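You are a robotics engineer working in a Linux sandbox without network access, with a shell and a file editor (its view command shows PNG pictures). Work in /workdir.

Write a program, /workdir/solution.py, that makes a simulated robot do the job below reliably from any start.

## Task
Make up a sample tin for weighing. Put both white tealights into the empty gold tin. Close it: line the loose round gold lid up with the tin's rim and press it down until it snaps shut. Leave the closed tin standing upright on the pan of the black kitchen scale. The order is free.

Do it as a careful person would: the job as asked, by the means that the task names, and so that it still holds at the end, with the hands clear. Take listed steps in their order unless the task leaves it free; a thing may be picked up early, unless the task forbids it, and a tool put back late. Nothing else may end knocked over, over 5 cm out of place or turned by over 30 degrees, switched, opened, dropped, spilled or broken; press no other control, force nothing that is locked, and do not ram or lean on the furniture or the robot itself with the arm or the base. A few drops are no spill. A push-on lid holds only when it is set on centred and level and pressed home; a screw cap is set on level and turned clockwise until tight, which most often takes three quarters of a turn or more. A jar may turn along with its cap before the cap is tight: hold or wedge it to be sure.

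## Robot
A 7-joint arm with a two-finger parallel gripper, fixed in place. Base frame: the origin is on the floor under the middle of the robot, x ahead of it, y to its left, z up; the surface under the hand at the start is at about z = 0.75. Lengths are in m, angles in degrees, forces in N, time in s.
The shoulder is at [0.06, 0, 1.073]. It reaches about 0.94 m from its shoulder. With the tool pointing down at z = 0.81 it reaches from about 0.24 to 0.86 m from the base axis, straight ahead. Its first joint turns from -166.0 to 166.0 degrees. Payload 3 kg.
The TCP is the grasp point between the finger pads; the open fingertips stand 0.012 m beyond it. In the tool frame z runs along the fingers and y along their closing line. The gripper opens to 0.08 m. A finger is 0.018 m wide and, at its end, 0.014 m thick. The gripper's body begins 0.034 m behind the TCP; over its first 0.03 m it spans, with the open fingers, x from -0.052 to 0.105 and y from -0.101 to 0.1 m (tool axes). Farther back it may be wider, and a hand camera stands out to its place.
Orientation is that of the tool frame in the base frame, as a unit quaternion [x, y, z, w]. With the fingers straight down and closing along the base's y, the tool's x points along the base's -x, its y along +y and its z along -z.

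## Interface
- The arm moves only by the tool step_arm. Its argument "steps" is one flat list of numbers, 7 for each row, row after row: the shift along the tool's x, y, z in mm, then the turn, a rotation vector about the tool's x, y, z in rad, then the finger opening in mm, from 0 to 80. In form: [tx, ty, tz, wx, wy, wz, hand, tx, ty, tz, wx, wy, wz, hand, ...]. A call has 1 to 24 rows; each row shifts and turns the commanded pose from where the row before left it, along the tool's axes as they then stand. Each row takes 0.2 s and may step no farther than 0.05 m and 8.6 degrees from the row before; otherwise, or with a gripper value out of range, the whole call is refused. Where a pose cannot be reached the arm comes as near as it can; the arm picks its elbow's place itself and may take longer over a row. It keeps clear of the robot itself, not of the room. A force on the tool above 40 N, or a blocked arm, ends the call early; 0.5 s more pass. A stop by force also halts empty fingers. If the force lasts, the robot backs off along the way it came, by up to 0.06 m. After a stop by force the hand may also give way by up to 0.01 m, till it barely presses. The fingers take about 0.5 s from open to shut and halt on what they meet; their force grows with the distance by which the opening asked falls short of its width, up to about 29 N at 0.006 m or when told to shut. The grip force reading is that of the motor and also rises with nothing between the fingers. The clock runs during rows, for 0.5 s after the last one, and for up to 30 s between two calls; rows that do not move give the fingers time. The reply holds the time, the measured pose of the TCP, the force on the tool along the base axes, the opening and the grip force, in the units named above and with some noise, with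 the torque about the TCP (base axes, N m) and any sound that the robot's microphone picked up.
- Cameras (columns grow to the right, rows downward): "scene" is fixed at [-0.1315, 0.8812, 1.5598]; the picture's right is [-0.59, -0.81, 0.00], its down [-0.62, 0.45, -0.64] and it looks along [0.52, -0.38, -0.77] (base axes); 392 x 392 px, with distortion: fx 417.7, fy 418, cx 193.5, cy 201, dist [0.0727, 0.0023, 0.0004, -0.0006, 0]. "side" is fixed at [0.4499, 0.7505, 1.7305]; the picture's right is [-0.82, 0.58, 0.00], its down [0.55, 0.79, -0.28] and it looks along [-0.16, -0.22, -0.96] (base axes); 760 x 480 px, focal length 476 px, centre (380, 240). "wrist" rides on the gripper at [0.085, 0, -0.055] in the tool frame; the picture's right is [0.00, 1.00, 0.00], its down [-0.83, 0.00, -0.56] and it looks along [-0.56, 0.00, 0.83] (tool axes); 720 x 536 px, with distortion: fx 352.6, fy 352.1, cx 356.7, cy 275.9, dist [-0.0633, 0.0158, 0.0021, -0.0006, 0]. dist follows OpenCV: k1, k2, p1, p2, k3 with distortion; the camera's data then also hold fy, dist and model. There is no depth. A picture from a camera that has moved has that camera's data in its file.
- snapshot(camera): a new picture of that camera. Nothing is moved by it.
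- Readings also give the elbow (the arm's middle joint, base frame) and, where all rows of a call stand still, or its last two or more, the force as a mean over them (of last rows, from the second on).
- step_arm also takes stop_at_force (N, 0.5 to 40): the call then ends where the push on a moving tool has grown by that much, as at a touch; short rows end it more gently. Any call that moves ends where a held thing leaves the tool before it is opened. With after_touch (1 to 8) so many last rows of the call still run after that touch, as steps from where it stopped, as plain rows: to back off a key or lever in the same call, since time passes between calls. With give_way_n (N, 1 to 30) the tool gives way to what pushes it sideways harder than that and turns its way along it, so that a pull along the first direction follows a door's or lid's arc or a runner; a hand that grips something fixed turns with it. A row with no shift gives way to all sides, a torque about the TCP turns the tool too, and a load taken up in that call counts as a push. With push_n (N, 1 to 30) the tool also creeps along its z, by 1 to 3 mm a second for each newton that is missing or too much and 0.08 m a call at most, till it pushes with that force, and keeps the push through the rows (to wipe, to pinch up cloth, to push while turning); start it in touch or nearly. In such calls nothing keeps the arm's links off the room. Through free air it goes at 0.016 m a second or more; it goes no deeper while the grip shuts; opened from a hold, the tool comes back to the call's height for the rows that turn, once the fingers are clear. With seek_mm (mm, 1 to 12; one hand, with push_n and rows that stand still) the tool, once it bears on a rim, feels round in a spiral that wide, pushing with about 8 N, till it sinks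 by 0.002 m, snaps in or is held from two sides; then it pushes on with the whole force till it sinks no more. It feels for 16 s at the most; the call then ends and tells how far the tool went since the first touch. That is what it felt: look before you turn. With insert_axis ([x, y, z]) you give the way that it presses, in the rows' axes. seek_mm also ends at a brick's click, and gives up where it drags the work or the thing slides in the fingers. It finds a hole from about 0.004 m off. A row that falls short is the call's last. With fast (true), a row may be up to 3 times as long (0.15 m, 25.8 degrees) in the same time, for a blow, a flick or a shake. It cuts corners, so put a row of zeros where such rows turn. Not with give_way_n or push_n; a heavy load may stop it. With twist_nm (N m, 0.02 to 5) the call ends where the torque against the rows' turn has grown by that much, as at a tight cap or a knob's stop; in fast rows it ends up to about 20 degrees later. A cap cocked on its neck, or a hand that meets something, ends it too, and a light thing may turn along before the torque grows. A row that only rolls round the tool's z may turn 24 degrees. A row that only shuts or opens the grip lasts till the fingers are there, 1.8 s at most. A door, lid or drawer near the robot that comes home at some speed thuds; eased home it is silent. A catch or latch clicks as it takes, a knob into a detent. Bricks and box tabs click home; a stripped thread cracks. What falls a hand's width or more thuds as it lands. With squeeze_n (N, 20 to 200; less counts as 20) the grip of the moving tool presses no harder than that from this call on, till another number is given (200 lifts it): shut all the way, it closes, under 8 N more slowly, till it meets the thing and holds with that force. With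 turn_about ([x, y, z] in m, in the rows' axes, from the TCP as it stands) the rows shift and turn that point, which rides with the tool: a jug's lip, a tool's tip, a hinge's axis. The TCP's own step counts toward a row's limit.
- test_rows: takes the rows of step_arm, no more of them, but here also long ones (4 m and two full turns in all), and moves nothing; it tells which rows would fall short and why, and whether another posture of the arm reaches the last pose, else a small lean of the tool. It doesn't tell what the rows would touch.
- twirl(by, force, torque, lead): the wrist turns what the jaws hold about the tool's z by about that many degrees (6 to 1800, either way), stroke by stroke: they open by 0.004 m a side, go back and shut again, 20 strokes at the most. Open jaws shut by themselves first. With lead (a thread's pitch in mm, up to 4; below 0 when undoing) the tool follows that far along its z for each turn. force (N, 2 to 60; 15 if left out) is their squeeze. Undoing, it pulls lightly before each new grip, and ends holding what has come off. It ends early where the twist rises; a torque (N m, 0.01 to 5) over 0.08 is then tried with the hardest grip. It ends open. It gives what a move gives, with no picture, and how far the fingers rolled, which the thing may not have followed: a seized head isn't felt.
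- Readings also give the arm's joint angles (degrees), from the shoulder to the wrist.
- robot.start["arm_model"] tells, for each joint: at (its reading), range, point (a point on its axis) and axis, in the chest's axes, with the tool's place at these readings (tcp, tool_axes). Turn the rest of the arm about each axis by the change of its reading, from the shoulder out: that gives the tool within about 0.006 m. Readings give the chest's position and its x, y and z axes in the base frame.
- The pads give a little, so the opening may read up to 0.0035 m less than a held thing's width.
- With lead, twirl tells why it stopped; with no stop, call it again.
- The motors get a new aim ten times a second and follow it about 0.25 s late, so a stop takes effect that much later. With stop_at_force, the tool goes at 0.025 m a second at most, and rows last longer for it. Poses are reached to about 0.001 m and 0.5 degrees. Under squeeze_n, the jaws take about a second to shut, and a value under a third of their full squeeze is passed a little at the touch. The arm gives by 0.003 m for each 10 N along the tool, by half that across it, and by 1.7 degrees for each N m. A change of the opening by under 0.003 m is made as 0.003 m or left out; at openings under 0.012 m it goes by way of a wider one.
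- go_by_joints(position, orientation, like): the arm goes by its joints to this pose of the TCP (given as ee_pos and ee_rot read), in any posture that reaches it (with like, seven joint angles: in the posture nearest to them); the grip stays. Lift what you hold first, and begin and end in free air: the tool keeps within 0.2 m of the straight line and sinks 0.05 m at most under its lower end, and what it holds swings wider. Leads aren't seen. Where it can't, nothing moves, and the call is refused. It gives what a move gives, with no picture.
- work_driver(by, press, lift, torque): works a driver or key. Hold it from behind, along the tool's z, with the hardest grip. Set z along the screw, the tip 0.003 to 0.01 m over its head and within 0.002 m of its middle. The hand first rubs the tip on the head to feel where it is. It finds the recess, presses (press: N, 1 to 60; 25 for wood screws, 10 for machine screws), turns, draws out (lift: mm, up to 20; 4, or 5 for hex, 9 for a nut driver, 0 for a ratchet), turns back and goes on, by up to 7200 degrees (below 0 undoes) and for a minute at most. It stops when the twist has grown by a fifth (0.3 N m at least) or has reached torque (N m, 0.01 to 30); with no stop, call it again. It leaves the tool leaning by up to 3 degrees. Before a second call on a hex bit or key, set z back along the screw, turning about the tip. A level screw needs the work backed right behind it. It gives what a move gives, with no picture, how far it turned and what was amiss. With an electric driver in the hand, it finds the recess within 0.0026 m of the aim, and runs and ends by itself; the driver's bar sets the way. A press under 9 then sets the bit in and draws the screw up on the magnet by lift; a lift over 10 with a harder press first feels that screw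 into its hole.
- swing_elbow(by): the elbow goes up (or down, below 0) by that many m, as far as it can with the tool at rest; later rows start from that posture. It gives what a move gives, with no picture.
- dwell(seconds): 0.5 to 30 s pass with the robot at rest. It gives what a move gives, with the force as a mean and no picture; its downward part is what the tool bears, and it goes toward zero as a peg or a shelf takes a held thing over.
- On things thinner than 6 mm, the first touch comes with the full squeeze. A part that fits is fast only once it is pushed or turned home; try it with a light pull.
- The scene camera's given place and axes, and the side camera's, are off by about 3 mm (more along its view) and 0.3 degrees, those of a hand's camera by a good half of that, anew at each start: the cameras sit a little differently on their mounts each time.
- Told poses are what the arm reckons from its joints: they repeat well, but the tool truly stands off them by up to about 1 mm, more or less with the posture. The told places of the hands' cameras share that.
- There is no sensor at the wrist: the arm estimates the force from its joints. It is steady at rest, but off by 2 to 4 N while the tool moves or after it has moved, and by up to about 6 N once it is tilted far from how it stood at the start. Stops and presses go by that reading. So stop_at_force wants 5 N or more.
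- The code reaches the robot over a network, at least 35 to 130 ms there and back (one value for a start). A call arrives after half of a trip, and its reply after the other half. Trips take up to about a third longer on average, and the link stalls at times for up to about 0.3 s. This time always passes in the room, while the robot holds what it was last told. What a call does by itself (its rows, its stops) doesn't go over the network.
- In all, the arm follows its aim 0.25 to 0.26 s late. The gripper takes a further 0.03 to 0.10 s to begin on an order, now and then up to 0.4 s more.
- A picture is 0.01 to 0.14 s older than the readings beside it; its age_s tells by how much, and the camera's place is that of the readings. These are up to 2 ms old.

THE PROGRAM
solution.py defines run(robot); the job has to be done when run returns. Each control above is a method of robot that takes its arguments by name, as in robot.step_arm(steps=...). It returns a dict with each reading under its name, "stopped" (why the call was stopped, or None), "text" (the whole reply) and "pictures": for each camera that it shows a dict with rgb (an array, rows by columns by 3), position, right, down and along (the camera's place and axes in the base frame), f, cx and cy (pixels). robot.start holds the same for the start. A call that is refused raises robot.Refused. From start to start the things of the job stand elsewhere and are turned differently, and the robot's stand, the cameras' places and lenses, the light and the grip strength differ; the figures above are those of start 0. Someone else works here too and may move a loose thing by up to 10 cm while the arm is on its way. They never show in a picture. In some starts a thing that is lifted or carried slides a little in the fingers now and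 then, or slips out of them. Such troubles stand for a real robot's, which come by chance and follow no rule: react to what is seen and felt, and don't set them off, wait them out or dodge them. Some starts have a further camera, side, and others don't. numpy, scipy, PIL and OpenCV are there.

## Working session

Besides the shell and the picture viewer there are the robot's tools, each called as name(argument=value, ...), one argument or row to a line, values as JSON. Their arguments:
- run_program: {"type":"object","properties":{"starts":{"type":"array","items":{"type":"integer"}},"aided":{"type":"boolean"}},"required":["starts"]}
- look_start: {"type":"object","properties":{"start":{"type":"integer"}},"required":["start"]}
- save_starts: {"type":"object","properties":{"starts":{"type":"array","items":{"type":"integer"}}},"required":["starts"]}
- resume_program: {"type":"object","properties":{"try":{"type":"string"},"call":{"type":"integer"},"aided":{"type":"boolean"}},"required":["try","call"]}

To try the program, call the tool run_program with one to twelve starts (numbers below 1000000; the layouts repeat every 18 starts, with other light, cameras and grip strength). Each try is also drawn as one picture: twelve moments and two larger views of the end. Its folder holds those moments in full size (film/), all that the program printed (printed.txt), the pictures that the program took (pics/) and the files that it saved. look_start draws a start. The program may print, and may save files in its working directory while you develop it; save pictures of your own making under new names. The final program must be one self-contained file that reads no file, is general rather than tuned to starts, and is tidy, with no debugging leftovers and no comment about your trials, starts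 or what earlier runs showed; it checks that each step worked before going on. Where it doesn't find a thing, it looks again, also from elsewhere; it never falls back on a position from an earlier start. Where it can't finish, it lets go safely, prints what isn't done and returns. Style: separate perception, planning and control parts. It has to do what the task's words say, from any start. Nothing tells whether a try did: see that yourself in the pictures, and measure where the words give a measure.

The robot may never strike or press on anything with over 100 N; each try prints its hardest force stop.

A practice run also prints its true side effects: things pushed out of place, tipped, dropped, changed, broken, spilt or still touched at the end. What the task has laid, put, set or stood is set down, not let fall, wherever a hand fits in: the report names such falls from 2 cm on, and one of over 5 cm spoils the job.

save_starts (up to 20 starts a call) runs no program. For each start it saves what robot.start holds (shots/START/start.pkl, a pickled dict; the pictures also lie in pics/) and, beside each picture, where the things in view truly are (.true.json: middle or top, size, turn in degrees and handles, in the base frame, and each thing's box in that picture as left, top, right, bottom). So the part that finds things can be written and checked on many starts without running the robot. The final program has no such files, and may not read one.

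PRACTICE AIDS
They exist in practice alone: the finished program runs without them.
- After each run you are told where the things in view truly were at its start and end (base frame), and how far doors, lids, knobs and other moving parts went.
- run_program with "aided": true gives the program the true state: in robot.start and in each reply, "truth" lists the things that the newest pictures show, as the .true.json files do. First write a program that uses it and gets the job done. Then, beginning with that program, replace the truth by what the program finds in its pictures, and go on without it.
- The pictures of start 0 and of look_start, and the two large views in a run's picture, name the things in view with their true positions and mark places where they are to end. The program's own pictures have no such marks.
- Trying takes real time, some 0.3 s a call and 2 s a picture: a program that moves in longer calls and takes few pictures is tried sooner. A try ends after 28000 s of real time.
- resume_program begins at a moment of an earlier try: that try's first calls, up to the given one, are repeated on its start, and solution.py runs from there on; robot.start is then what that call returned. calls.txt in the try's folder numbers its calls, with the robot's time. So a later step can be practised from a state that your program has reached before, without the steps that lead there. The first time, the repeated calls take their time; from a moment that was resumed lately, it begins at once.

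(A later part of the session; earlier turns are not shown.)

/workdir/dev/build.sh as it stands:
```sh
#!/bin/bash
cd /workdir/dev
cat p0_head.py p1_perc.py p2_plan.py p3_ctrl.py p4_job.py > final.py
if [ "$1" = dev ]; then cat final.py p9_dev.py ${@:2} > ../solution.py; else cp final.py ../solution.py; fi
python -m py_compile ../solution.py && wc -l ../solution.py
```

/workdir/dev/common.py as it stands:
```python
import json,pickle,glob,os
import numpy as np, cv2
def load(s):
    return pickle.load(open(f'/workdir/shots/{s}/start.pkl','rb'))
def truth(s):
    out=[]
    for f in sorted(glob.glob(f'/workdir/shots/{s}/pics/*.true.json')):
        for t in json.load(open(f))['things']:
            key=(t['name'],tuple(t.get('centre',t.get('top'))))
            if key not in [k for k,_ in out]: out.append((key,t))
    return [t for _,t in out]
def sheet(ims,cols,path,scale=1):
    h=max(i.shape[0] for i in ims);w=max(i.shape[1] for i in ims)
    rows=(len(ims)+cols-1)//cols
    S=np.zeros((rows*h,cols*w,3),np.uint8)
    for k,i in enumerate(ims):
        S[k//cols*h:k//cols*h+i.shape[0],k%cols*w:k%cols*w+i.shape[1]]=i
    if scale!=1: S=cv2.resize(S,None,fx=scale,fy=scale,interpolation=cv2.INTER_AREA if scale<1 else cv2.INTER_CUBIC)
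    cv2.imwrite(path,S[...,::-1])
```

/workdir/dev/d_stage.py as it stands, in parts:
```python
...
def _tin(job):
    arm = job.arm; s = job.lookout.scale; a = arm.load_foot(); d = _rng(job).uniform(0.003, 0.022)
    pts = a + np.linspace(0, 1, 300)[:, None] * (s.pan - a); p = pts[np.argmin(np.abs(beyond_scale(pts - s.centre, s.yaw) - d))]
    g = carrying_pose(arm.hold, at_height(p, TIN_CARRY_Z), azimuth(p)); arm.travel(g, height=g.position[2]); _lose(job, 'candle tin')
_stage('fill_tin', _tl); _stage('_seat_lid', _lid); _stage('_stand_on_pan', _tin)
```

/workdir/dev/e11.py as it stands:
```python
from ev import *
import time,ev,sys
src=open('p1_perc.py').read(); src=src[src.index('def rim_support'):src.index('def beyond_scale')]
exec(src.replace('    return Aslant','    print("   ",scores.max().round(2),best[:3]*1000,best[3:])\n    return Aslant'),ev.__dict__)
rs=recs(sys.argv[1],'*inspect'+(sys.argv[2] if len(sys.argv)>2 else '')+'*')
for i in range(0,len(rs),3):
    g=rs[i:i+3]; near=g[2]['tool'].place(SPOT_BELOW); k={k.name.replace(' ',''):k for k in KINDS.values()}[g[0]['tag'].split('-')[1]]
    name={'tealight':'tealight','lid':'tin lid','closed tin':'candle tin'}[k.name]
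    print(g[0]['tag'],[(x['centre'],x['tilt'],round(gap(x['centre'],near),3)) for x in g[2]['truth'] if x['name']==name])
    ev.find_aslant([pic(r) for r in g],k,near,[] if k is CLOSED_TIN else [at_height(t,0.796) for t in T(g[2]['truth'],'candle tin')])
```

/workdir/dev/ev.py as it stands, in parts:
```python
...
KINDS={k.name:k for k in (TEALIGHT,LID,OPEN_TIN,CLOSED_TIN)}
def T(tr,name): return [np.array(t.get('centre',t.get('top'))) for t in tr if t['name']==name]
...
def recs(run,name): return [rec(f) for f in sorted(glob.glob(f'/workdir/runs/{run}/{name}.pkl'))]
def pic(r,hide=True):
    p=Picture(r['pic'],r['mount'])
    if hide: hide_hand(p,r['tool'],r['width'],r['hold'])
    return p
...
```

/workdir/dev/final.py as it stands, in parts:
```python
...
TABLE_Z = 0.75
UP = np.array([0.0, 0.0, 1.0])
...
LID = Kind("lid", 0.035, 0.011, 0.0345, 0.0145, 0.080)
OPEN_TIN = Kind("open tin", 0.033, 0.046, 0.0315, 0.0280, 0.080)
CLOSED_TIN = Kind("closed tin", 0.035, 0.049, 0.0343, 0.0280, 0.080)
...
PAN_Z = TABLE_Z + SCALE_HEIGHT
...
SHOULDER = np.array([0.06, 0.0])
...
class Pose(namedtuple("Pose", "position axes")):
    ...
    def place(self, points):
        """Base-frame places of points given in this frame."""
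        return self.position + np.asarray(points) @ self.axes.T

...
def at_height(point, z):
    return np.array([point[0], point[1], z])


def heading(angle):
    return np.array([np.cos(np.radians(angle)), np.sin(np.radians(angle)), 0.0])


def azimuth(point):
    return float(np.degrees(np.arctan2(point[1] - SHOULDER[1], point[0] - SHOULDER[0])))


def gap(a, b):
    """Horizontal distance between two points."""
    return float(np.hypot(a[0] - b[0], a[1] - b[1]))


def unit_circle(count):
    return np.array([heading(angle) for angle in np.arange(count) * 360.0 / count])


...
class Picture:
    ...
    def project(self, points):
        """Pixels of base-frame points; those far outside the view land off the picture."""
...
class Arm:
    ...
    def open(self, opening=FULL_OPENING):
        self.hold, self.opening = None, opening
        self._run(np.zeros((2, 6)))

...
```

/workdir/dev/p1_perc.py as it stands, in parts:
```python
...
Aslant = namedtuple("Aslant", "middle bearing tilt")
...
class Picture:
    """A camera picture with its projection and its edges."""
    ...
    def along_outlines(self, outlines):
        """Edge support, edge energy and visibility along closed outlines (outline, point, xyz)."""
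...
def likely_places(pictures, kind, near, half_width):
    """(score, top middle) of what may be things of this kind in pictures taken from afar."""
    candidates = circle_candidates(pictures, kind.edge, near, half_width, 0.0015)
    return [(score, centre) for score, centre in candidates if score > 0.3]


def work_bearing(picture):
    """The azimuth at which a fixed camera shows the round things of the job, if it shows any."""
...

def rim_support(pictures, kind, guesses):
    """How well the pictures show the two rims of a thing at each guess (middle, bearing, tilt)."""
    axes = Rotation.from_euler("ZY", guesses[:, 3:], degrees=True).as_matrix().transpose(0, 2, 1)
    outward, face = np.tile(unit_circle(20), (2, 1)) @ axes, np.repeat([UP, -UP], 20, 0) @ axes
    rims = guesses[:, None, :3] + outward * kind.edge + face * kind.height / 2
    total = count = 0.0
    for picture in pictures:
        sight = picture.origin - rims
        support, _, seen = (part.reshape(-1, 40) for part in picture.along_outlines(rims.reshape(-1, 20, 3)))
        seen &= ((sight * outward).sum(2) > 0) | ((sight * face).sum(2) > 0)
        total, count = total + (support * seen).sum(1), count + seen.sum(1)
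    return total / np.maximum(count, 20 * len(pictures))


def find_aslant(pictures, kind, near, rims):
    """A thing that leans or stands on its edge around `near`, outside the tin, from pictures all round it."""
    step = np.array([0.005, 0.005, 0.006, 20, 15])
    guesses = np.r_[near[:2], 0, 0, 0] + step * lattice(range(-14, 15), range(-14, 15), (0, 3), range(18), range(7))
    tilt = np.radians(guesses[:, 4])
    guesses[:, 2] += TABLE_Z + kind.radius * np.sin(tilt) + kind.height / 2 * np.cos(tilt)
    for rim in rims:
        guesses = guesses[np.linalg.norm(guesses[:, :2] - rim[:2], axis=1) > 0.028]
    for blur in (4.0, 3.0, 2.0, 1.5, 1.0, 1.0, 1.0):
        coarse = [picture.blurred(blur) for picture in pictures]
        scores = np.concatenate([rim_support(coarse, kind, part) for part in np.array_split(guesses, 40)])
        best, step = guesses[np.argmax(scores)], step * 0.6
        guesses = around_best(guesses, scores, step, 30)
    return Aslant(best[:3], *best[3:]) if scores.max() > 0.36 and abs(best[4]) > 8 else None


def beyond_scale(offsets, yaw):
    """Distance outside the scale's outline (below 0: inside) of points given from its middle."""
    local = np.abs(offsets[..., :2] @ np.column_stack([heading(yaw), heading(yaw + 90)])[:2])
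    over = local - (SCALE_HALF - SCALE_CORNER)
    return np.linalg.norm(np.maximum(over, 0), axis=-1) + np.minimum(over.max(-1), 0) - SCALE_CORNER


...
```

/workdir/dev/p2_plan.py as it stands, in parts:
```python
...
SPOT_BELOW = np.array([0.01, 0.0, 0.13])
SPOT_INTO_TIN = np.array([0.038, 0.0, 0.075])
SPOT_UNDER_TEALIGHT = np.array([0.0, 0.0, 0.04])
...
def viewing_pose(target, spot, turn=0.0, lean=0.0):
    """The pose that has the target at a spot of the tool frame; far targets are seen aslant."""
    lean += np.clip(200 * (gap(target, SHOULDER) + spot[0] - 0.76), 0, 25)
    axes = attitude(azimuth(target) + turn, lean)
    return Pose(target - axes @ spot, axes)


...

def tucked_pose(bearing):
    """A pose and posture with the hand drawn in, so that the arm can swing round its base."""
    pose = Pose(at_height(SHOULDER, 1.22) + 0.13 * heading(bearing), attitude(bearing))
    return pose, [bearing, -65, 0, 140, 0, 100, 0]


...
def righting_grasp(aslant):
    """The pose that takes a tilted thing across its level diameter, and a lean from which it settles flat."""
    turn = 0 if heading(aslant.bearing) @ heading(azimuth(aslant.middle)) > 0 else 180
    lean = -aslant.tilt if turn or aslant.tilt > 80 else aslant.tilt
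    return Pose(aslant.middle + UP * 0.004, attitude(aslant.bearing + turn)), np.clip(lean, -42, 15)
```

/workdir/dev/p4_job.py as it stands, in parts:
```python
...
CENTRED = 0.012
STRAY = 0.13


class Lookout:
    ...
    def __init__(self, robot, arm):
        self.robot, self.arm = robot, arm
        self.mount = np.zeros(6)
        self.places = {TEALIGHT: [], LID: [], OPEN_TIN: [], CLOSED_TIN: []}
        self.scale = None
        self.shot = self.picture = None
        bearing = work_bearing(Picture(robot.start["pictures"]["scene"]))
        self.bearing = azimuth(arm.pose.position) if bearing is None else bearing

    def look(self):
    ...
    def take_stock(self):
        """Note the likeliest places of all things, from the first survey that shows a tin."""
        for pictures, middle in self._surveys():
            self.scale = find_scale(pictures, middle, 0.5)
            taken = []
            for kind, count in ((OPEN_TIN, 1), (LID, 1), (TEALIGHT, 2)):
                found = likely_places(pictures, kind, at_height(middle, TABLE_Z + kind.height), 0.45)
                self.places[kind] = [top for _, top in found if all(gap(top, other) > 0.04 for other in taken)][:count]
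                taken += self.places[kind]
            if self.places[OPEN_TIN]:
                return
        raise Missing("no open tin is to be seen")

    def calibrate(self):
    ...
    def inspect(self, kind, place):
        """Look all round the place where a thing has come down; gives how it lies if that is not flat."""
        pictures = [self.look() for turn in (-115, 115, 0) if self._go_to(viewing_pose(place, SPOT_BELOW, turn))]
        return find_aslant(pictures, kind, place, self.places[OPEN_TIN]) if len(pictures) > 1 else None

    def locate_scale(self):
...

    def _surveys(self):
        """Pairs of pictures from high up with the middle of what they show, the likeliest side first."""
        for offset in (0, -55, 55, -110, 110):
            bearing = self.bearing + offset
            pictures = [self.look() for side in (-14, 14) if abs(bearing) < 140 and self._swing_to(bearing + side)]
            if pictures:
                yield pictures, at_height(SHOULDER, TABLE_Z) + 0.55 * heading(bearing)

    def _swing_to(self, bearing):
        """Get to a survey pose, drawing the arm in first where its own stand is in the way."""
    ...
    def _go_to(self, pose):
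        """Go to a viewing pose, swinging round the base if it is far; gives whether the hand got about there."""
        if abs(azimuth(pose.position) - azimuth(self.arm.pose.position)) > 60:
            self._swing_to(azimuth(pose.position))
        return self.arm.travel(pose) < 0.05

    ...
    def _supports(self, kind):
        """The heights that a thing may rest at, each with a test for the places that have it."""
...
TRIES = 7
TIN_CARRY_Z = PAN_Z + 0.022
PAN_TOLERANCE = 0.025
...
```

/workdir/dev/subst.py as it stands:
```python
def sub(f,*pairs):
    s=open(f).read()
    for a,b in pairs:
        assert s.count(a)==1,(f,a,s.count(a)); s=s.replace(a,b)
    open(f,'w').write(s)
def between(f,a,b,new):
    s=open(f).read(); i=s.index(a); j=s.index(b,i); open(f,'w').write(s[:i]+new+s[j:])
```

View /workdir/dev/a.png

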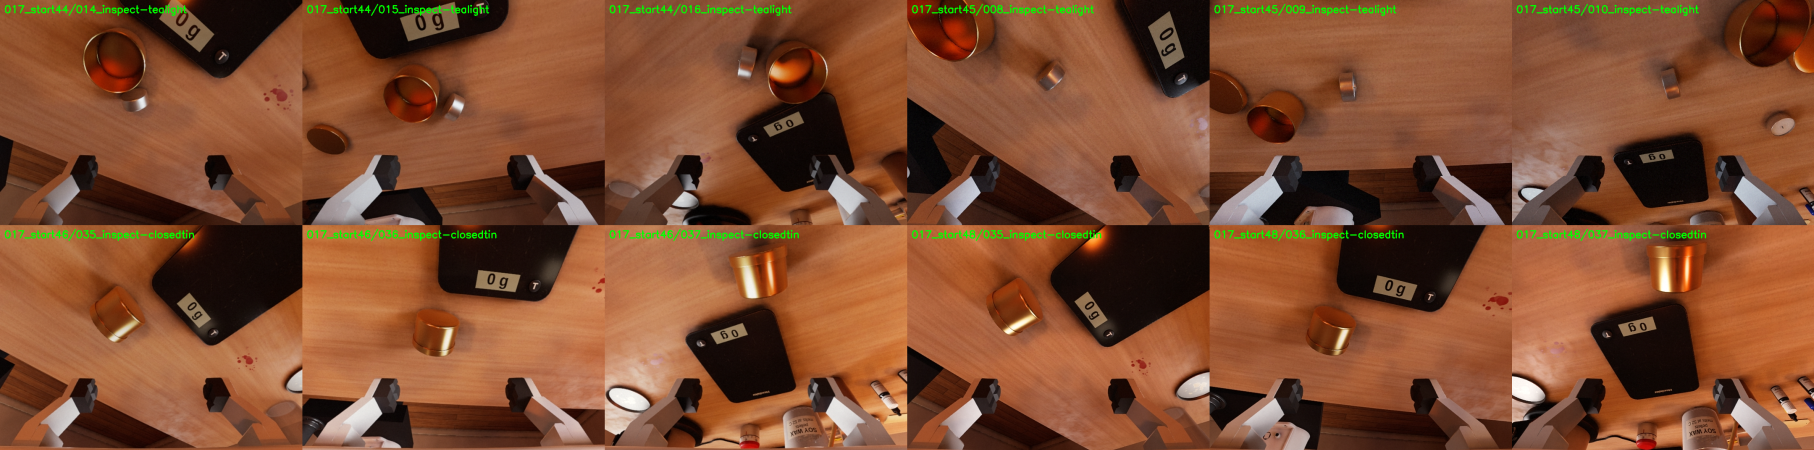

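```bash
cd /workdir/dev && python - <<'E'
from subst import *
sub('p1_perc.py',
('''def beyond_scale(offsets, yaw):''','''def lid_uppermost(pictures, tin):
    """The closed tin lying aslant, with the end that shows the lid taken as its upper face."""
    ways = [tin, Aslant(tin.middle, tin.bearing + 180, 180 - tin.tilt)]
    axes = Rotation.from_euler("ZY", [way[1:] for way in ways], degrees=True).apply(UP)
    lids = np.hstack([tin.middle + axes * (CLOSED_TIN.height - LID.height) / 2, [way[1:] for way in ways]])
    return ways[np.argmax(rim_support(pictures, LID, lids))] if tin.tilt > 70 else tin


def beyond_scale(offsets, yaw):'''))
sub('p2_plan.py',
('SPOT_INTO_TIN = ','SPOT_AHEAD = np.array([-0.04, 0.0, 0.09])\nSPOT_INTO_TIN = '),
('heading(azimuth(aslant.middle)) > 0 else','heading(azimuth(aslant.middle)) > 0.6 else'))
sub('p4_job.py',
('''viewing_pose(place, SPOT_BELOW, turn))]
        return find_aslant(pictures, kind, place, self.places[OPEN_TIN]) if len(pictures) > 1 else None
''','''viewing_pose(place, SPOT_AHEAD, turn))]
        aslant = find_aslant(pictures, kind, place, self.places[OPEN_TIN]) if len(pictures) > 1 else None
        return lid_uppermost(pictures, aslant) if aslant and kind is CLOSED_TIN else aslant
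'''),
('STRAY = 0.13\n','STRAY = 0.13\nWORK_RADIUS = 0.35\n'),
('''        self.scale = None
        self.shot = self.picture = None
        bearing = work_bearing(Picture(robot.start["pictures"]["scene"]))
        self.bearing = azimuth(arm.pose.position) if bearing is None else bearing
''','''        self.scale = None
        self.shot = self.picture = None
        bearing = work_bearing(Picture(robot.start["pictures"]["scene"]))
        self.workplace = arm.pose.position if bearing is None else survey_middle(bearing)
'''),
('''        for pictures, middle in self._surveys():
            self.scale = find_scale''','''        for pictures, middle in self._surveys((0, -55, 55, -110, 110)):
            self.scale = find_scale'''),
('''            if self.places[OPEN_TIN]:
                return
''','''            if self.places[OPEN_TIN]:
                self.workplace = self.places[OPEN_TIN][0]
                return
'''),
('''    def _surveys(self):''','''    def _surveys(self, offsets=(0, -30, 30)):'''),
('''        for offset in (0, -55, 55, -110, 110):
            bearing = self.bearing + offset''','''        for offset in offsets:
            bearing = azimuth(self.workplace) + offset'''),
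('at_height(SHOULDER, TABLE_Z) + 0.55 * heading(bearing)','survey_middle(bearing)'),
('''        """Go to a viewing pose, swinging round the base if it is far; gives whether the hand got about there."""
        if abs(azimuth(pose.position) - azimuth(self.arm.pose.position)) > 60:
            self._swing_to(azimuth(pose.position))
''','''        """Go to a viewing pose; gives whether the hand got about there."""
'''),
('''        for pictures, middle in self._surveys():
            found = [(score, top) for z, has_it in self._supports(kind)
                     for score, top in likely_places(pictures, kind, at_height(middle, z + kind.height), 0.45)
                     if has_it(top)]
''','''        for pictures, _ in self._surveys():
            found = []
            for z, has_it in self._supports(kind):
                near = at_height(self.workplace, z + kind.height)
                found += [(score, top) for score, top in likely_places(pictures, kind, near, WORK_RADIUS) if has_it(top)]
'''),
('TIN_CARRY_Z = PAN_Z + 0.022','TIN_CARRY_Z = PAN_Z + 0.013'),
)
sub('p2_plan.py',('def tucked_pose(','''def survey_middle(bearing):
    """The middle of the stretch of table that a survey pose shows."""
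    return at_height(SHOULDER, TABLE_Z) + 0.55 * heading(bearing)


def tucked_pose('''))
E
./build.sh dev d_stage.py
```

```text
1238 ../solution.py
```

run_program(
  starts=[44,45,46,48],
  aided=true,
)

```text
start 44: the program ran to its end; ended at 131 s after 103 calls; force stops 0; side effects: none; picture: runs/018_start44/film.png
truly, at the start (base frame, m): tealight middle [0.37, 0.42, 0.758], turned 0.0 degrees; candle tin middle [0.23, 0.45, 0.773], turned 0.0 degrees; tealight middle [0.13, 0.57, 0.758], turned 0.0 degrees; kitchen scale pan top [0.35, 0.688, 0.768], turned 0.0 degrees; short candle wick middle [-0.145, 0.63, 0.756], turned 96.0 degrees; short candle wick middle [-0.17, 0.63, 0.756], turned 93.0 degrees; short candle wick middle [-0.196, 0.63, 0.756], turned 90.0 degrees; wooden wick holder middle [-0.085, 0.64, 0.751], turned 88.0 degrees; wooden wick holder middle [-0.055, 0.64, 0.751], turned 95.0 degrees; tin lid middle [0.1, 0.45, 0.755], turned 0.0 degrees; wooden gift tag middle [-0.195, 0.76, 0.751], turned 3.0 degrees; fragrance bottle cap middle [-0.05, 0.825, 0.805], turned -10.0 degrees; tealight glass middle [-0.46, 0.503, 0.764], turned 0.0 degrees
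truly, at the end (base frame, m): tealight middle [0.29, 0.462, 0.769], turned -93.0 degrees; candle tin middle [0.23, 0.45, 0.773], turned 0.0 degrees; tealight middle [0.227, 0.452, 0.762], turned 16.0 degrees; kitchen scale pan top [0.35, 0.688, 0.768], turned 0.0 degrees; tin lid middle [0.1, 0.45, 0.755], turned 0.0 degrees; short candle wick middle [-0.145, 0.63, 0.756], turned 96.0 degrees; short candle wick middle [-0.17, 0.63, 0.756], turned 93.0 degrees; short candle wick middle [-0.196, 0.63, 0.756], turned 90.0 degrees; wooden wick holder middle [-0.085, 0.64, 0.751], turned 88.0 degrees; wooden wick holder middle [-0.055, 0.64, 0.751], turned 95.0 degrees
truly, parts that move: kitchen scale tare button slides from 0 (shut) to 2 (open) mm: -0 at the start, -0 to -0 on the way, -0 at the end; melter power switch turns from 0 (shut) to 90 (open) degrees: 90 at the start, 90 to 90 on the way, 90 at the end; dial turns from 0 (shut) to 355 (open) degrees: 0 at the start, 0 to 0 on the way, 0 at the end
STAGED tealight [0.29, 0.462, 0.769] 90
Trying again: the tealight slipped out of the fingers.
Trying again: no tealight is to be seen.
Stopped, because no tealight is to be seen. Not done: putting both tealights into the tin; closing the tin; standing the tin on the scale.

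start 45: the program ran to its end; ended at 126 s after 103 calls; force stops 0; side effects: none; picture: runs/018_start45/film.png
truly, at the start (base frame, m): tealight middle [0.488, 0.177, 0.758], turned -45.0 degrees; candle tin middle [0.41, 0.297, 0.773], turned -45.0 degrees; tealight middle [0.424, 0.453, 0.758], turned -45.0 degrees; kitchen scale pan top [0.663, 0.38, 0.768], turned -45.0 degrees; tin lid middle [0.318, 0.389, 0.755], turned -45.0 degrees; wooden wick holder middle [0.343, 0.633, 0.751], turned 50.0 degrees; wooden wick holder middle [0.322, 0.654, 0.751], turned 43.0 degrees; short candle wick middle [0.272, 0.689, 0.756], turned 51.0 degrees; short candle wick middle [0.254, 0.707, 0.756], turned 48.0 degrees; short candle wick middle [0.236, 0.725, 0.756], turned 45.0 degrees
truly, at the end (base frame, m): tealight middle [0.46, 0.254, 0.769], turned -131.0 degrees; candle tin middle [0.41, 0.297, 0.773], turned -45.0 degrees; tealight middle [0.407, 0.3, 0.762], turned -86.0 degrees; kitchen scale pan top [0.663, 0.38, 0.768], turned -45.0 degrees; tin lid middle [0.318, 0.389, 0.755], turned -45.0 degrees; short candle wick middle [0.272, 0.689, 0.756], turned 51.0 degrees
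truly, parts that move: kitchen scale tare button slides from 0 (shut) to 2 (open) mm: -0 at the start, -0 to -0 on the way, -0 at the end; dial turns from 0 (shut) to 355 (open) degrees: 0 at the start, 0 to 0 on the way, 0 at the end
STAGED tealight [0.46, 0.254, 0.769] 90
Trying again: the tealight slipped out of the fingers.
Trying again: no tealight is to be seen.
Stopped, because no tealight is to be seen. Not done: putting both tealights into the tin; closing the tin; standing the tin on the scale.

start 46: the program ran to its end; ended at 302 s after 211 calls; force stops 0; side effects: none; picture: runs/018_start46/film.png
truly, at the start (base frame, m): tealight middle [0.37, 0.52, 0.758], turned 0.0 degrees; candle tin middle [0.23, 0.55, 0.773], turned 0.0 degrees; tealight middle [0.13, 0.67, 0.758], turned 0.0 degrees; kitchen scale pan top [0.35, 0.788, 0.768], turned 0.0 degrees; tin lid middle [0.1, 0.55, 0.755], turned 0.0 degrees
truly, at the end (base frame, m): tealight middle [0.355, 0.78, 0.797], turned -4.0 degrees; candle tin middle [0.353, 0.79, 0.791], turned 36.0 degrees; tealight middle [0.352, 0.78, 0.78], turned 53.0 degrees; kitchen scale pan top [0.35, 0.788, 0.768], turned 0.0 degrees; tin lid middle [0.353, 0.79, 0.812], turned -101.0 degrees; kitchen scale tare button middle [0.405, 0.684, 0.769], slid to -0.0 (shut 0.0, open 0.002); kitchen scale middle [0.35, 0.77, 0.759], turned 0.0 degrees; stirring stick middle [0.203, 0.91, 0.829], turned 0.0 degrees; stirrer pot middle [0.18, 0.91, 0.79], turned 0.0 degrees; wax pellet tub middle [0.28, 1.03, 0.803], turned 0.0 degrees; fragrance bottle cap middle [0.074, 0.949, 0.805], turned 14.0 degrees; dial middle [0.45, 1.05, 0.798], turned to 0.0 degrees (shut 0.0, open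 355.0); fragrance bottle middle [0.074, 0.949, 0.779], turned 14.0 degrees; melter power switch middle [0.674, 0.857, 0.81], turned to 90.0 degrees (shut 0.0, open 90.0); kitchen timer middle [0.45, 1.05, 0.767], turned 0.0 degrees; fragrance bottle cap middle [0.012, 0.931, 0.805], turned 2.0 degrees
truly, parts that move: kitchen scale tare button slides from 0 (shut) to 2 (open) mm: -0 at the start, -0 to -0 on the way, -0 at the end; melter power switch turns from 0 (shut) to 90 (open) degrees: 90 at the start, 90 to 90 on the way, 90 at the end; dial turns from 0 (shut) to 355 (open) degrees: 0 at the start, 0 to 0 on the way, 0 at the end
STAGED tealight [0.284, 0.528, 0.769] 90
Trying again: the tealight slipped out of the fingers.
Trying again: the tealight slipped out of the fingers.
STAGED tin lid [0.203, 0.519, 0.781] 52
Trying again: the lid slipped out of the fingers.
STAGED candle tin [0.275, 0.634, 0.782] 22
Trying again: the closed tin slipped out of the fingers.
Done: the closed tin stands on the scale with both tealights in it.

start 48: the program ran to its end; ended at 137 s after 114 calls; force stops 0; side effects: none; picture: runs/018_start48/film.png
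truly, at the start (base frame, m): tealight middle [0.27, 0.42, 0.758], turned 0.0 degrees; candle tin middle [0.13, 0.45, 0.773], turned 0.0 degrees; tealight middle [0.03, 0.57, 0.758], turned 0.0 degrees; kitchen scale pan top [0.25, 0.688, 0.768], turned 0.0 degrees
truly, at the end (base frame, m): tealight middle [0.18, 0.422, 0.769], turned -117.0 degrees; candle tin middle [0.13, 0.45, 0.773], turned 0.0 degrees; tealight middle [0.129, 0.448, 0.762], turned -42.0 degrees; kitchen scale pan top [0.25, 0.688, 0.768], turned 0.0 degrees
truly, parts that move: kitchen scale tare button slides from 0 (shut) to 2 (open) mm: -0 at the start, -0 to -0 on the way, -0 at the end
STAGED tealight [0.18, 0.422, 0.769] 90
Trying again: the tealight slipped out of the fingers.
Trying again: no tealight is to be seen.
Stopped, because no tealight is to be seen. Not done: putting both tealights into the tin; closing the tin; standing the tin on the scale.
```

```bash
cd /workdir/dev && python e11.py '018_*'; grep -n -A12 "find_aslant tealight" ../runs/018_start46/log.txt | cut -c1-200 | head -30; cat > v5.py <<'E'
from ev import *
ims=[]
for r in recs('018_*','*inspect-tea*'):
    t=[x for x in r['truth'] if x['name']=='tealight' and x['tilt']>45]
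    if not t: ims.append(np.zeros((120,120,3),np.uint8)); continue
    u,v=pic(r).project(np.array(t[0]['centre'])).astype(int); ims.append(r['pic']['rgb'][max(v-60,0):v+60,u-60:u+60])
sheet(ims,6,'a.png',2.2)
E
python v5.py
```

```text
018_start44/008_inspect-tealight [([0.29, 0.462, 0.769], 90, 0.026), ([0.13, 0.57, 0.758], 0, 0.194)]
    0.37 [289.55 462.41 768.06] [-2.35 90.  ]
018_start45/008_inspect-tealight [([0.46, 0.254, 0.769], 90, 0.053), ([0.424, 0.453, 0.758], 0, 0.238)]
    0.33 [351.08 141.38 784.86] [224.18  28.83]
018_start46/008_inspect-tealight [([0.284, 0.528, 0.769], 90, 0.054), ([0.13, 0.67, 0.758], 0, 0.25)]
    0.36 [337.85 421.96 784.27] [270.03  31.17]
018_start46/019_inspect-tealight [([0.375, 0.527, 0.758], 180, 0.061), ([0.227, 0.548, 0.762], 0, 0.127)]
    0.4 [360.16 426.16 784.86] [270.27  30.  ]
018_start46/032_inspect-lid [([0.203, 0.519, 0.781], 52, 0.043)]
    0.49 [204.91 518.21 780.38] [229.97  52.3 ]
018_start46/041_inspect-closedtin [([0.13, 0.45, 0.773], 0, 0.022)]
    0.27 [187.62 398.69 802.6 ] [270.96  28.06]
51:    find_aslant tealight Aslant(middle=([0.2848, 0.5267, 0.7684]), bearing=(160.0), tilt=(88.8336))
52-65.7 move/travel/line_up [0.2839, 0.5265, 0.8243] [0.0, -0.6, 1.0] 0.0556   
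53-66.4 move/travel/line_up [0.2848, 0.5261, 0.8246] [0.3, -0.6, 0.8] 0.0556   
54-69.8 feel/reach_down/recover [0.2851, 0.5272, 0.7725] [-0.4, -0.5, 0.7] 0.0556   
55-71.5 grip/recover [0.285, 0.5272, 0.7726] [-0.4, -0.5, 0.8] 0.0367   
56-75.5 move/travel/put_back [0.3713, 0.5179, 0.8195] [2.4, 0.4, -0.1] 0.0367   
57-78.9 feel/put_back/recover [0.3712, 0.5181, 0.772] [2.0, -0.5, 0.9] 0.0367 stopped in row 15: the force on the tool changed by as much as was asked; the commanded pose now lies on the row's line, a
58-80.1 open/let_go/put_back [0.3712, 0.5181, 0.772] [1.6, -0.1, 0.2] 0.0556   
59-81.0 move/rise/let_go [0.3713, 0.518, 0.8214] [2.4, -0.3, 1.5] 0.0556   
60-83.0 move/travel/go_to [0.244, 0.5839, 0.8721] [0.7, -0.5, 0.2] 0.0796   
61-PIC 11 visit:opentin locate fill_tin h
62-    find_round open tin [Circle(centre=([0.231 , 0.5498, 0.796 ]), radius=(0.03139794420613389), quality=(0.9666666666666667), seen=(1.0))]
63-    find_round open tin []
--
108:    find_aslant tealight None
109-130.6 move/travel/go_to [0.2433, 0.587, 0.8716] [-0.5, -0.6, 1.0] 0.0801   
110-PIC 22 visit:opentin locate fill_tin h
111-    find_round open tin [Circle(centre=([0.2311, 0.5497, 0.796 ]), radius=(0.031337375805245836), quality=(0.9916666666666667), seen=(1.0))]
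112-    find_round open tin []
113-    count_tealights 1
114-132.2 move/travel/go_to [0.3646, 0.5355, 0.8971] [-1.0, 0.0, 0.2] 0.0801   
115-PIC 23 visit:tealight locate pick_up fill_tin h
116-    find_round tealight [Circle(centre=([0.3757, 0.5259, 0.767 ]), radius=(0.018407455341820617), quality=(0.8916666666666667), seen=(1.0))]
117-    find_round tealight []
118-133.3 move/travel/go_to [0.3818, 0.5335, 0.8966] [-0.3, -1.0, 0.7] 0.0801   
119-PIC 24 visit:tealight locate pick_up fill_tin h
120-    find_round tealight [Circle(centre=([0.3757, 0.526 , 0.767 ]), radius=(0.01856674653449456), quality=(0.825), seen=(1.0))]Traceback (most recent call last):
  File "/workdir/dev/e11.py", line 7, in <module>
    g=rs[i:i+3]; near=g[2]['tool'].place(SPOT_BELOW); k={k.name.replace(' ',''):k for k in KINDS.values()}[g[0]['tag'].split('-')[1]]
                      ~^^^
IndexError: list index out of range
```

View /workdir/dev/a.png

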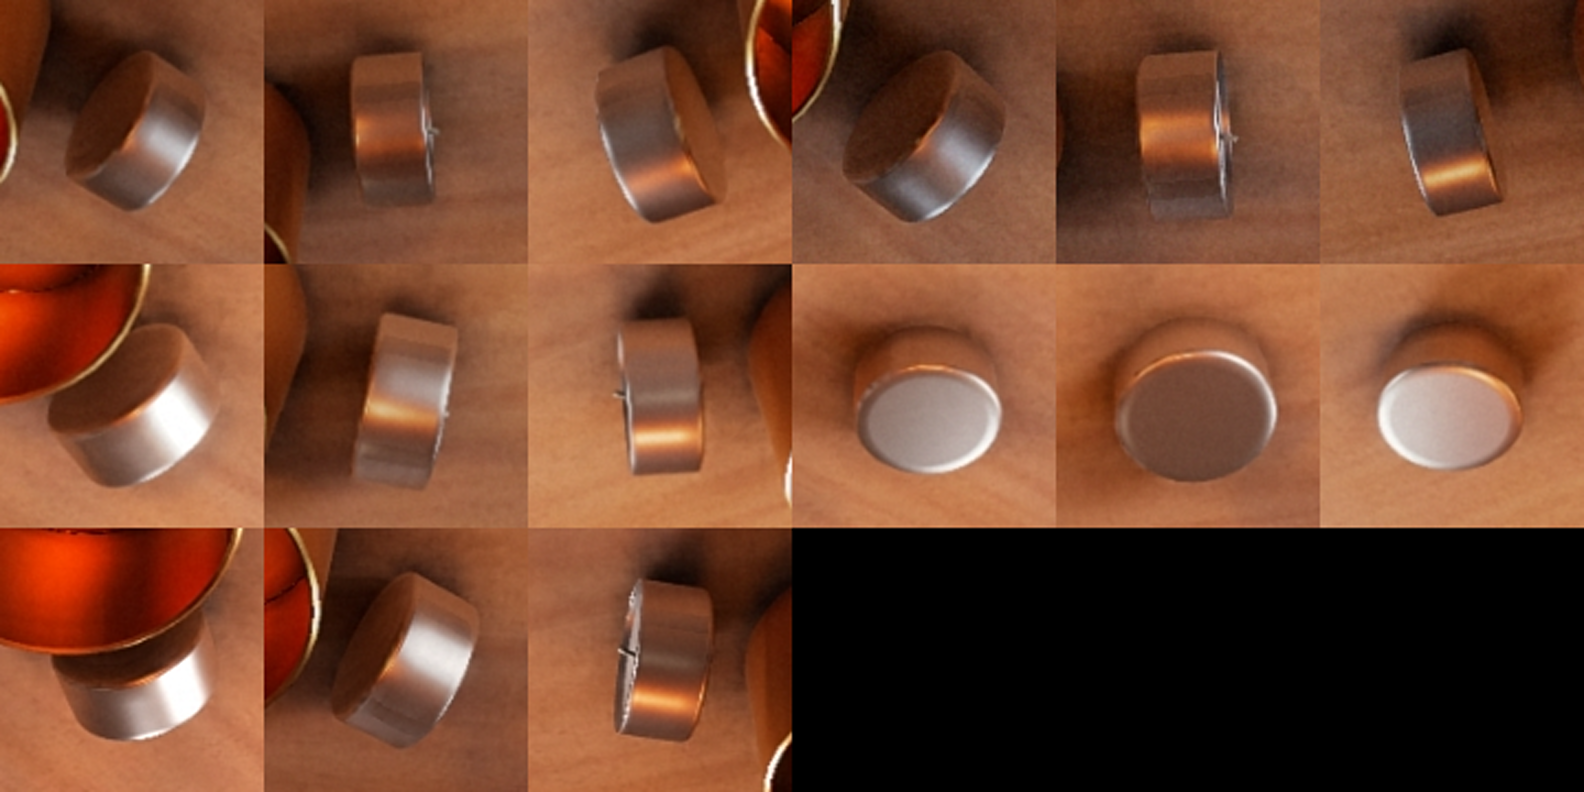

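```bash
cd /workdir/dev && python - <<'E'
from subst import *
between('p1_perc.py','def rim_support','def find_aslant','''def outline_support(pictures, kind, guesses):
    """How well the pictures show the rims and the flanks of a thing at each guess (middle, bearing, tilt)."""
    middles = guesses[:, None, :3]
    axes = Rotation.from_euler("ZY", guesses[:, 3:], degrees=True).as_matrix().transpose(0, 2, 1)
    outward, axis = unit_circle(20) @ axes, axes[:, 2:]
    on_rims = on_flanks = rim_count = 0.0
    for picture in pictures:
        across = np.cross(axis, picture.origin - middles)
        across *= kind.edge / np.linalg.norm(across, axis=2, keepdims=True)
        for side in (-1, 1):
            rim = middles + outward * kind.edge + side * axis * kind.height / 2
            support, _, seen = picture.along_outlines(rim)
            sight = picture.origin - rim
            seen &= ((sight * outward).sum(2) > 0) | ((sight * side * axis).sum(2) > 0)
            on_rims, rim_count = on_rims + (support * seen).sum(1), rim_count + seen.sum(1)
            flank = middles + side * across + np.linspace(-0.3, 0.3, 4)[:, None] * axis * kind.height
            on_flanks = on_flanks + picture.along_outlines(flank)[0].mean(1) / (2 * len(pictures))
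    return (on_rims / np.maximum(rim_count, 20 * len(pictures))) ** 0.7 * on_flanks ** 0.3


''')
s=open('p1_perc.py').read().replace('rim_support','outline_support'); open('p1_perc.py','w').write(s)
E
./build.sh dev d_stage.py; cat > e11.py <<'E'
from ev import *
import time,ev,sys
from multiprocessing import Pool
src=open('p1_perc.py').read(); src=src[src.index('def outline_support'):src.index('def beyond_scale')]
exec(src.replace('    return Aslant(best','    return scores.max(),best\n    return Aslant(best'),ev.__dict__)
G=[]
for run,nm in (('016_*','*tilted*'),('01[789]_*','*inspect*'),('02*','*inspect*')):
    last=None
    for r in recs(run,nm):
        n=int(r['tag'].split('/')[1][:3]); key=(r['tag'].split('/')[0],n-1)
        if key!=last: G.append([])
        G[-1].append(r); last=(key[0],n)
def one(i):
    g=G[i]; near=g[-1]['tool'].place(SPOT_BELOW if g[0]['tag']<'018' else SPOT_AHEAD); k={k.name.replace(' ',''):k for k in KINDS.values()}[g[0]['tag'].split('-')[1]]
    name={'tealight':'tealight','lid':'tin lid','closed tin':'candle tin'}[k.name]
    tr=sum([r['truth'] for r in g],[]); t=min([x for x in tr if x['name']==name],key=lambda x:gap(x['centre'],near)); ps=[pic(r) for r in g]
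    rims=[] if k is CLOSED_TIN else [at_height(t,0.796) for t in T(tr,'candle tin')][:1]
    s,b=ev.find_aslant(ps,k,near,rims)
    if k is CLOSED_TIN: b=np.r_[b[:3],ev.lid_uppermost(ps,Aslant(b[:3],*b[3:]))[1:]]
    c=np.array(t['centre']); s2,b2=ev.find_aslant(ps,k,near,rims+[c+0.02*h for h in unit_circle(6)])
    return f"{g[0]['tag']} n{len(g)} tilt {t['tilt']} score {s:.2f} err {(b[:3]-c)*1000} {b[3:]} junk {s2:.2f}"
with Pool(2) as p: print('\n'.join(p.map(one,[i for i,g in enumerate(G) if g[0]['tag']>=sys.argv[1]])))
E
time OMP_NUM_THREADS=1 python e11.py 016
```

```text
1244 ../solution.py
016_start37/019_tilted_views-lid n3 tilt 67 score 0.48 err [-1.19  0.08  0.5 ] [-12.62  67.7 ] junk 0.17
016_start38/019_tilted_views-lid n3 tilt 54 score 0.52 err [-0.23  0.08  0.68] [47.38 54.  ] junk 0.21
016_start39/023_tilted_views-lid n3 tilt 119 score 0.54 err [-0.67  0.54 -0.79] [100.8   61.94] junk 0.21
016_start40/019_tilted_views-lid n3 tilt 60 score 0.49 err [-1.27 -1.02 -0.32] [ 1.56 61.07] junk 0.15
016_start41/019_tilted_views-lid n3 tilt 29 score 0.44 err [0.19 0.28 0.29] [164.18  28.76] junk 0.16
016_start42/019_tilted_views-lid n3 tilt 58 score 0.52 err [-0.46 -0.47  0.41] [15.2 59.4] junk 0.20
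017_start43/008_inspect-tealight n3 tilt 90 score 0.42 err [ 0.56 -1.07 -2.6 ] [331.81  90.64] junk 0.18
017_start43/025_inspect-lid n3 tilt 58 score 0.43 err [ 0.04 -0.57 -1.96] [104.8   58.06] junk 0.21
017_start43/034_inspect-closedtin n3 tilt 24 score 0.36 err [ 0.25 -1.35 -0.04] [264.94  23.12] junk 0.23
017_start44/014_inspect-tealight n3 tilt 90 score 0.40 err [-0.39  0.33 -0.68] [135.39  90.78] junk 0.27
017_start45/008_inspect-tealight n3 tilt 90 score 0.39 err [-0.35 -0.13 -0.59] [318.03  90.  ] junk 0.14
017_start46/008_inspect-tealight n3 tilt 90 score 0.45 err [ 1.1  -0.52  0.24] [338.96  90.36] junk 0.15
017_start46/026_inspect-lid n3 tilt 55 score 0.49 err [ 1.23 -0.1  -0.27] [225.23  55.3 ] junk 0.16
017_start46/035_inspect-closedtin n3 tilt 87 score 0.38 err [ 0.36 -4.33 -3.38] [81.73 94.38] junk 0.27
017_start47/008_inspect-tealight n3 tilt 90 score 0.43 err [-1.   -0.07 -0.96] [289.56  91.17] junk 0.16
017_start47/025_inspect-lid n3 tilt 53 score 0.40 err [-0.48 -0.3  -0.52] [193.97  52.3 ] junk 0.21
017_start47/034_inspect-closedtin n3 tilt 26 score 0.36 err [-1.91  0.14  0.19] [205.88  25.77] junk 0.24
017_start48/008_inspect-tealight n3 tilt 90 score 0.39 err [ 1.44  0.73 -1.86] [150.88  89.87] junk 0.17
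017_start48/026_inspect-lid n3 tilt 56 score 0.50 err [ 0.77  1.56 -1.21] [234.16  56.76] junk 0.15
017_start48/035_inspect-closedtin n3 tilt 87 score 0.36 err [-0.4  -2.41 -3.51] [79.07 94.62] junk 0.23
018_start44/008_inspect-tealight n3 tilt 90 score 0.43 err [-0.4   0.82 -0.61] [-2.88 90.18] junk 0.20
018_start45/008_inspect-tealight n3 tilt 90 score 0.40 err [-0.38 -0.37 -0.3 ] [318.9  90.7] junk 0.20
018_start46/008_inspect-tealight n3 tilt 90 score 0.46 err [ 1.14 -1.22 -0.28] [160.   90.6] junk 0.21
018_start46/019_inspect-tealight n3 tilt 180 score 0.46 err [ 0.75 -0.23  0.5 ] [56.79  0.47] junk 0.13
018_start46/032_inspect-lid n3 tilt 52 score 0.39 err [ 1.33 -0.46 -0.71] [229.04  52.3 ] junk 0.18
018_start46/041_inspect-closedtin n2 tilt 22 score 0.40 err [ 3.72 -4.62 -2.48] [248.47  21.1 ] junk 0.29
018_start48/008_inspect-tealight n3 tilt 90 score 0.45 err [ 0.67  0.17 -1.44] [332.93  89.75] junk 0.21
real	3m4.486s
user	5m30.382s
sys	0m1.750s
```

```bash
cd /workdir/dev && python - <<'E'
from subst import *
between('p1_perc.py','def outline_support','def find_aslant','''def rings_of(kind):
    """A thing's round edges from the top down: radius, height over the middle, and the way that its face looks."""
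    half = kind.height / 2 - 0.0005
    if kind is CLOSED_TIN:
        return [(kind.edge, half, 1), (kind.radius, half - LID.height, 0), (OPEN_TIN.radius - 0.0005, -half, -1)]
    return [(kind.edge, half, 1), (kind.edge, -half, -1)]


def outline_support(pictures, kind, guesses):
    """How well the pictures show the round edges and the flanks of a thing at each guess (middle, bearing, tilt)."""
    middles, rings = guesses[:, None, :3], rings_of(kind)
    axes = Rotation.from_euler("ZY", guesses[:, 3:], degrees=True).as_matrix().transpose(0, 2, 1)
    outward, axis = unit_circle(20) @ axes, axes[:, 2:]
    spine = middles + np.linspace(-0.35, 0.25, 4)[:, None] * kind.height * axis
    on_rings = on_flanks = count = 0.0
    for picture in pictures:
        for radius, height, face in rings:
            ring = middles + radius * outward + height * axis
            support, _, seen = picture.along_outlines(ring)
            sight = picture.origin - ring
            seen &= ((sight * outward).sum(2) > 0) | ((sight * face * axis).sum(2) > 0)
            on_rings, count = on_rings + (support * seen).sum(1), count + seen.sum(1)
        across = np.cross(axis, picture.origin - middles)
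        across *= rings[-1][0] / np.linalg.norm(across, axis=2, keepdims=True)
        on_flanks += sum(picture.along_outlines(spine + side * across)[0].mean(1) for side in (-1, 1))
    return (on_rings / np.maximum(count, 20 * len(pictures))) ** 0.7 * (on_flanks / (2 * len(pictures))) ** 0.3


''')
between('p1_perc.py','def lid_uppermost','def beyond_scale','')
sub('p1_perc.py',('scores.max() > 0.36 and','scores.max() > 0.31 and'))
sub('p4_job.py',('''        aslant = find_aslant(pictures, kind, place, self.places[OPEN_TIN]) if len(pictures) > 1 else None
        return lid_uppermost(pictures, aslant) if aslant and kind is CLOSED_TIN else aslant
''','''        return find_aslant(pictures, kind, place, self.places[OPEN_TIN]) if len(pictures) > 1 else None
'''))
sub('e11.py',("    if k is CLOSED_TIN: b=np.r_[b[:3],ev.lid_uppermost(ps,Aslant(b[:3],*b[3:]))[1:]]\n",""),("if g[0]['tag']>=sys.argv[1]","if g[0]['tag']>=sys.argv[1] and sys.argv[2] in g[0]['tag']"))
E
./build.sh dev d_stage.py; time OMP_NUM_THREADS=1 python e11.py 016 closed
```

```text
1243 ../solution.py
017_start43/034_inspect-closedtin n3 tilt 24 score 0.27 err [ 0.53 -1.73  0.29] [264.61  23.12] junk 0.21
017_start46/035_inspect-closedtin n3 tilt 87 score 0.45 err [ 0.87 -2.69 -0.48] [261.97  86.4 ] junk 0.23
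017_start47/034_inspect-closedtin n3 tilt 26 score 0.32 err [-2.07  0.52  2.35] [213.73  26.54] junk 0.21
017_start48/035_inspect-closedtin n3 tilt 87 score 0.43 err [ 0.37 -0.74 -0.83] [259.38  86.4 ] junk 0.19
018_start46/041_inspect-closedtin n2 tilt 22 score 0.40 err [ 1.32 -0.89  2.37] [250.44  23.22] junk 0.24
real	0m51.867s
user	1m29.283s
sys	0m0.575s
```

```bash
cd /workdir/dev && sed -i 's/scores.max() > 0.31 and/scores.max() > 0.3 and/' p1_perc.py && sed -i 's/at_height(p, TIN_CARRY_Z), azimuth(p)); arm.travel/at_height(p, 0.795), azimuth(p)); arm.travel/; s/uniform(0.003, 0.022)/uniform(0.006, 0.016)/' d_stage.py && ./build.sh dev d_stage.py
```

```text
1243 ../solution.py
```

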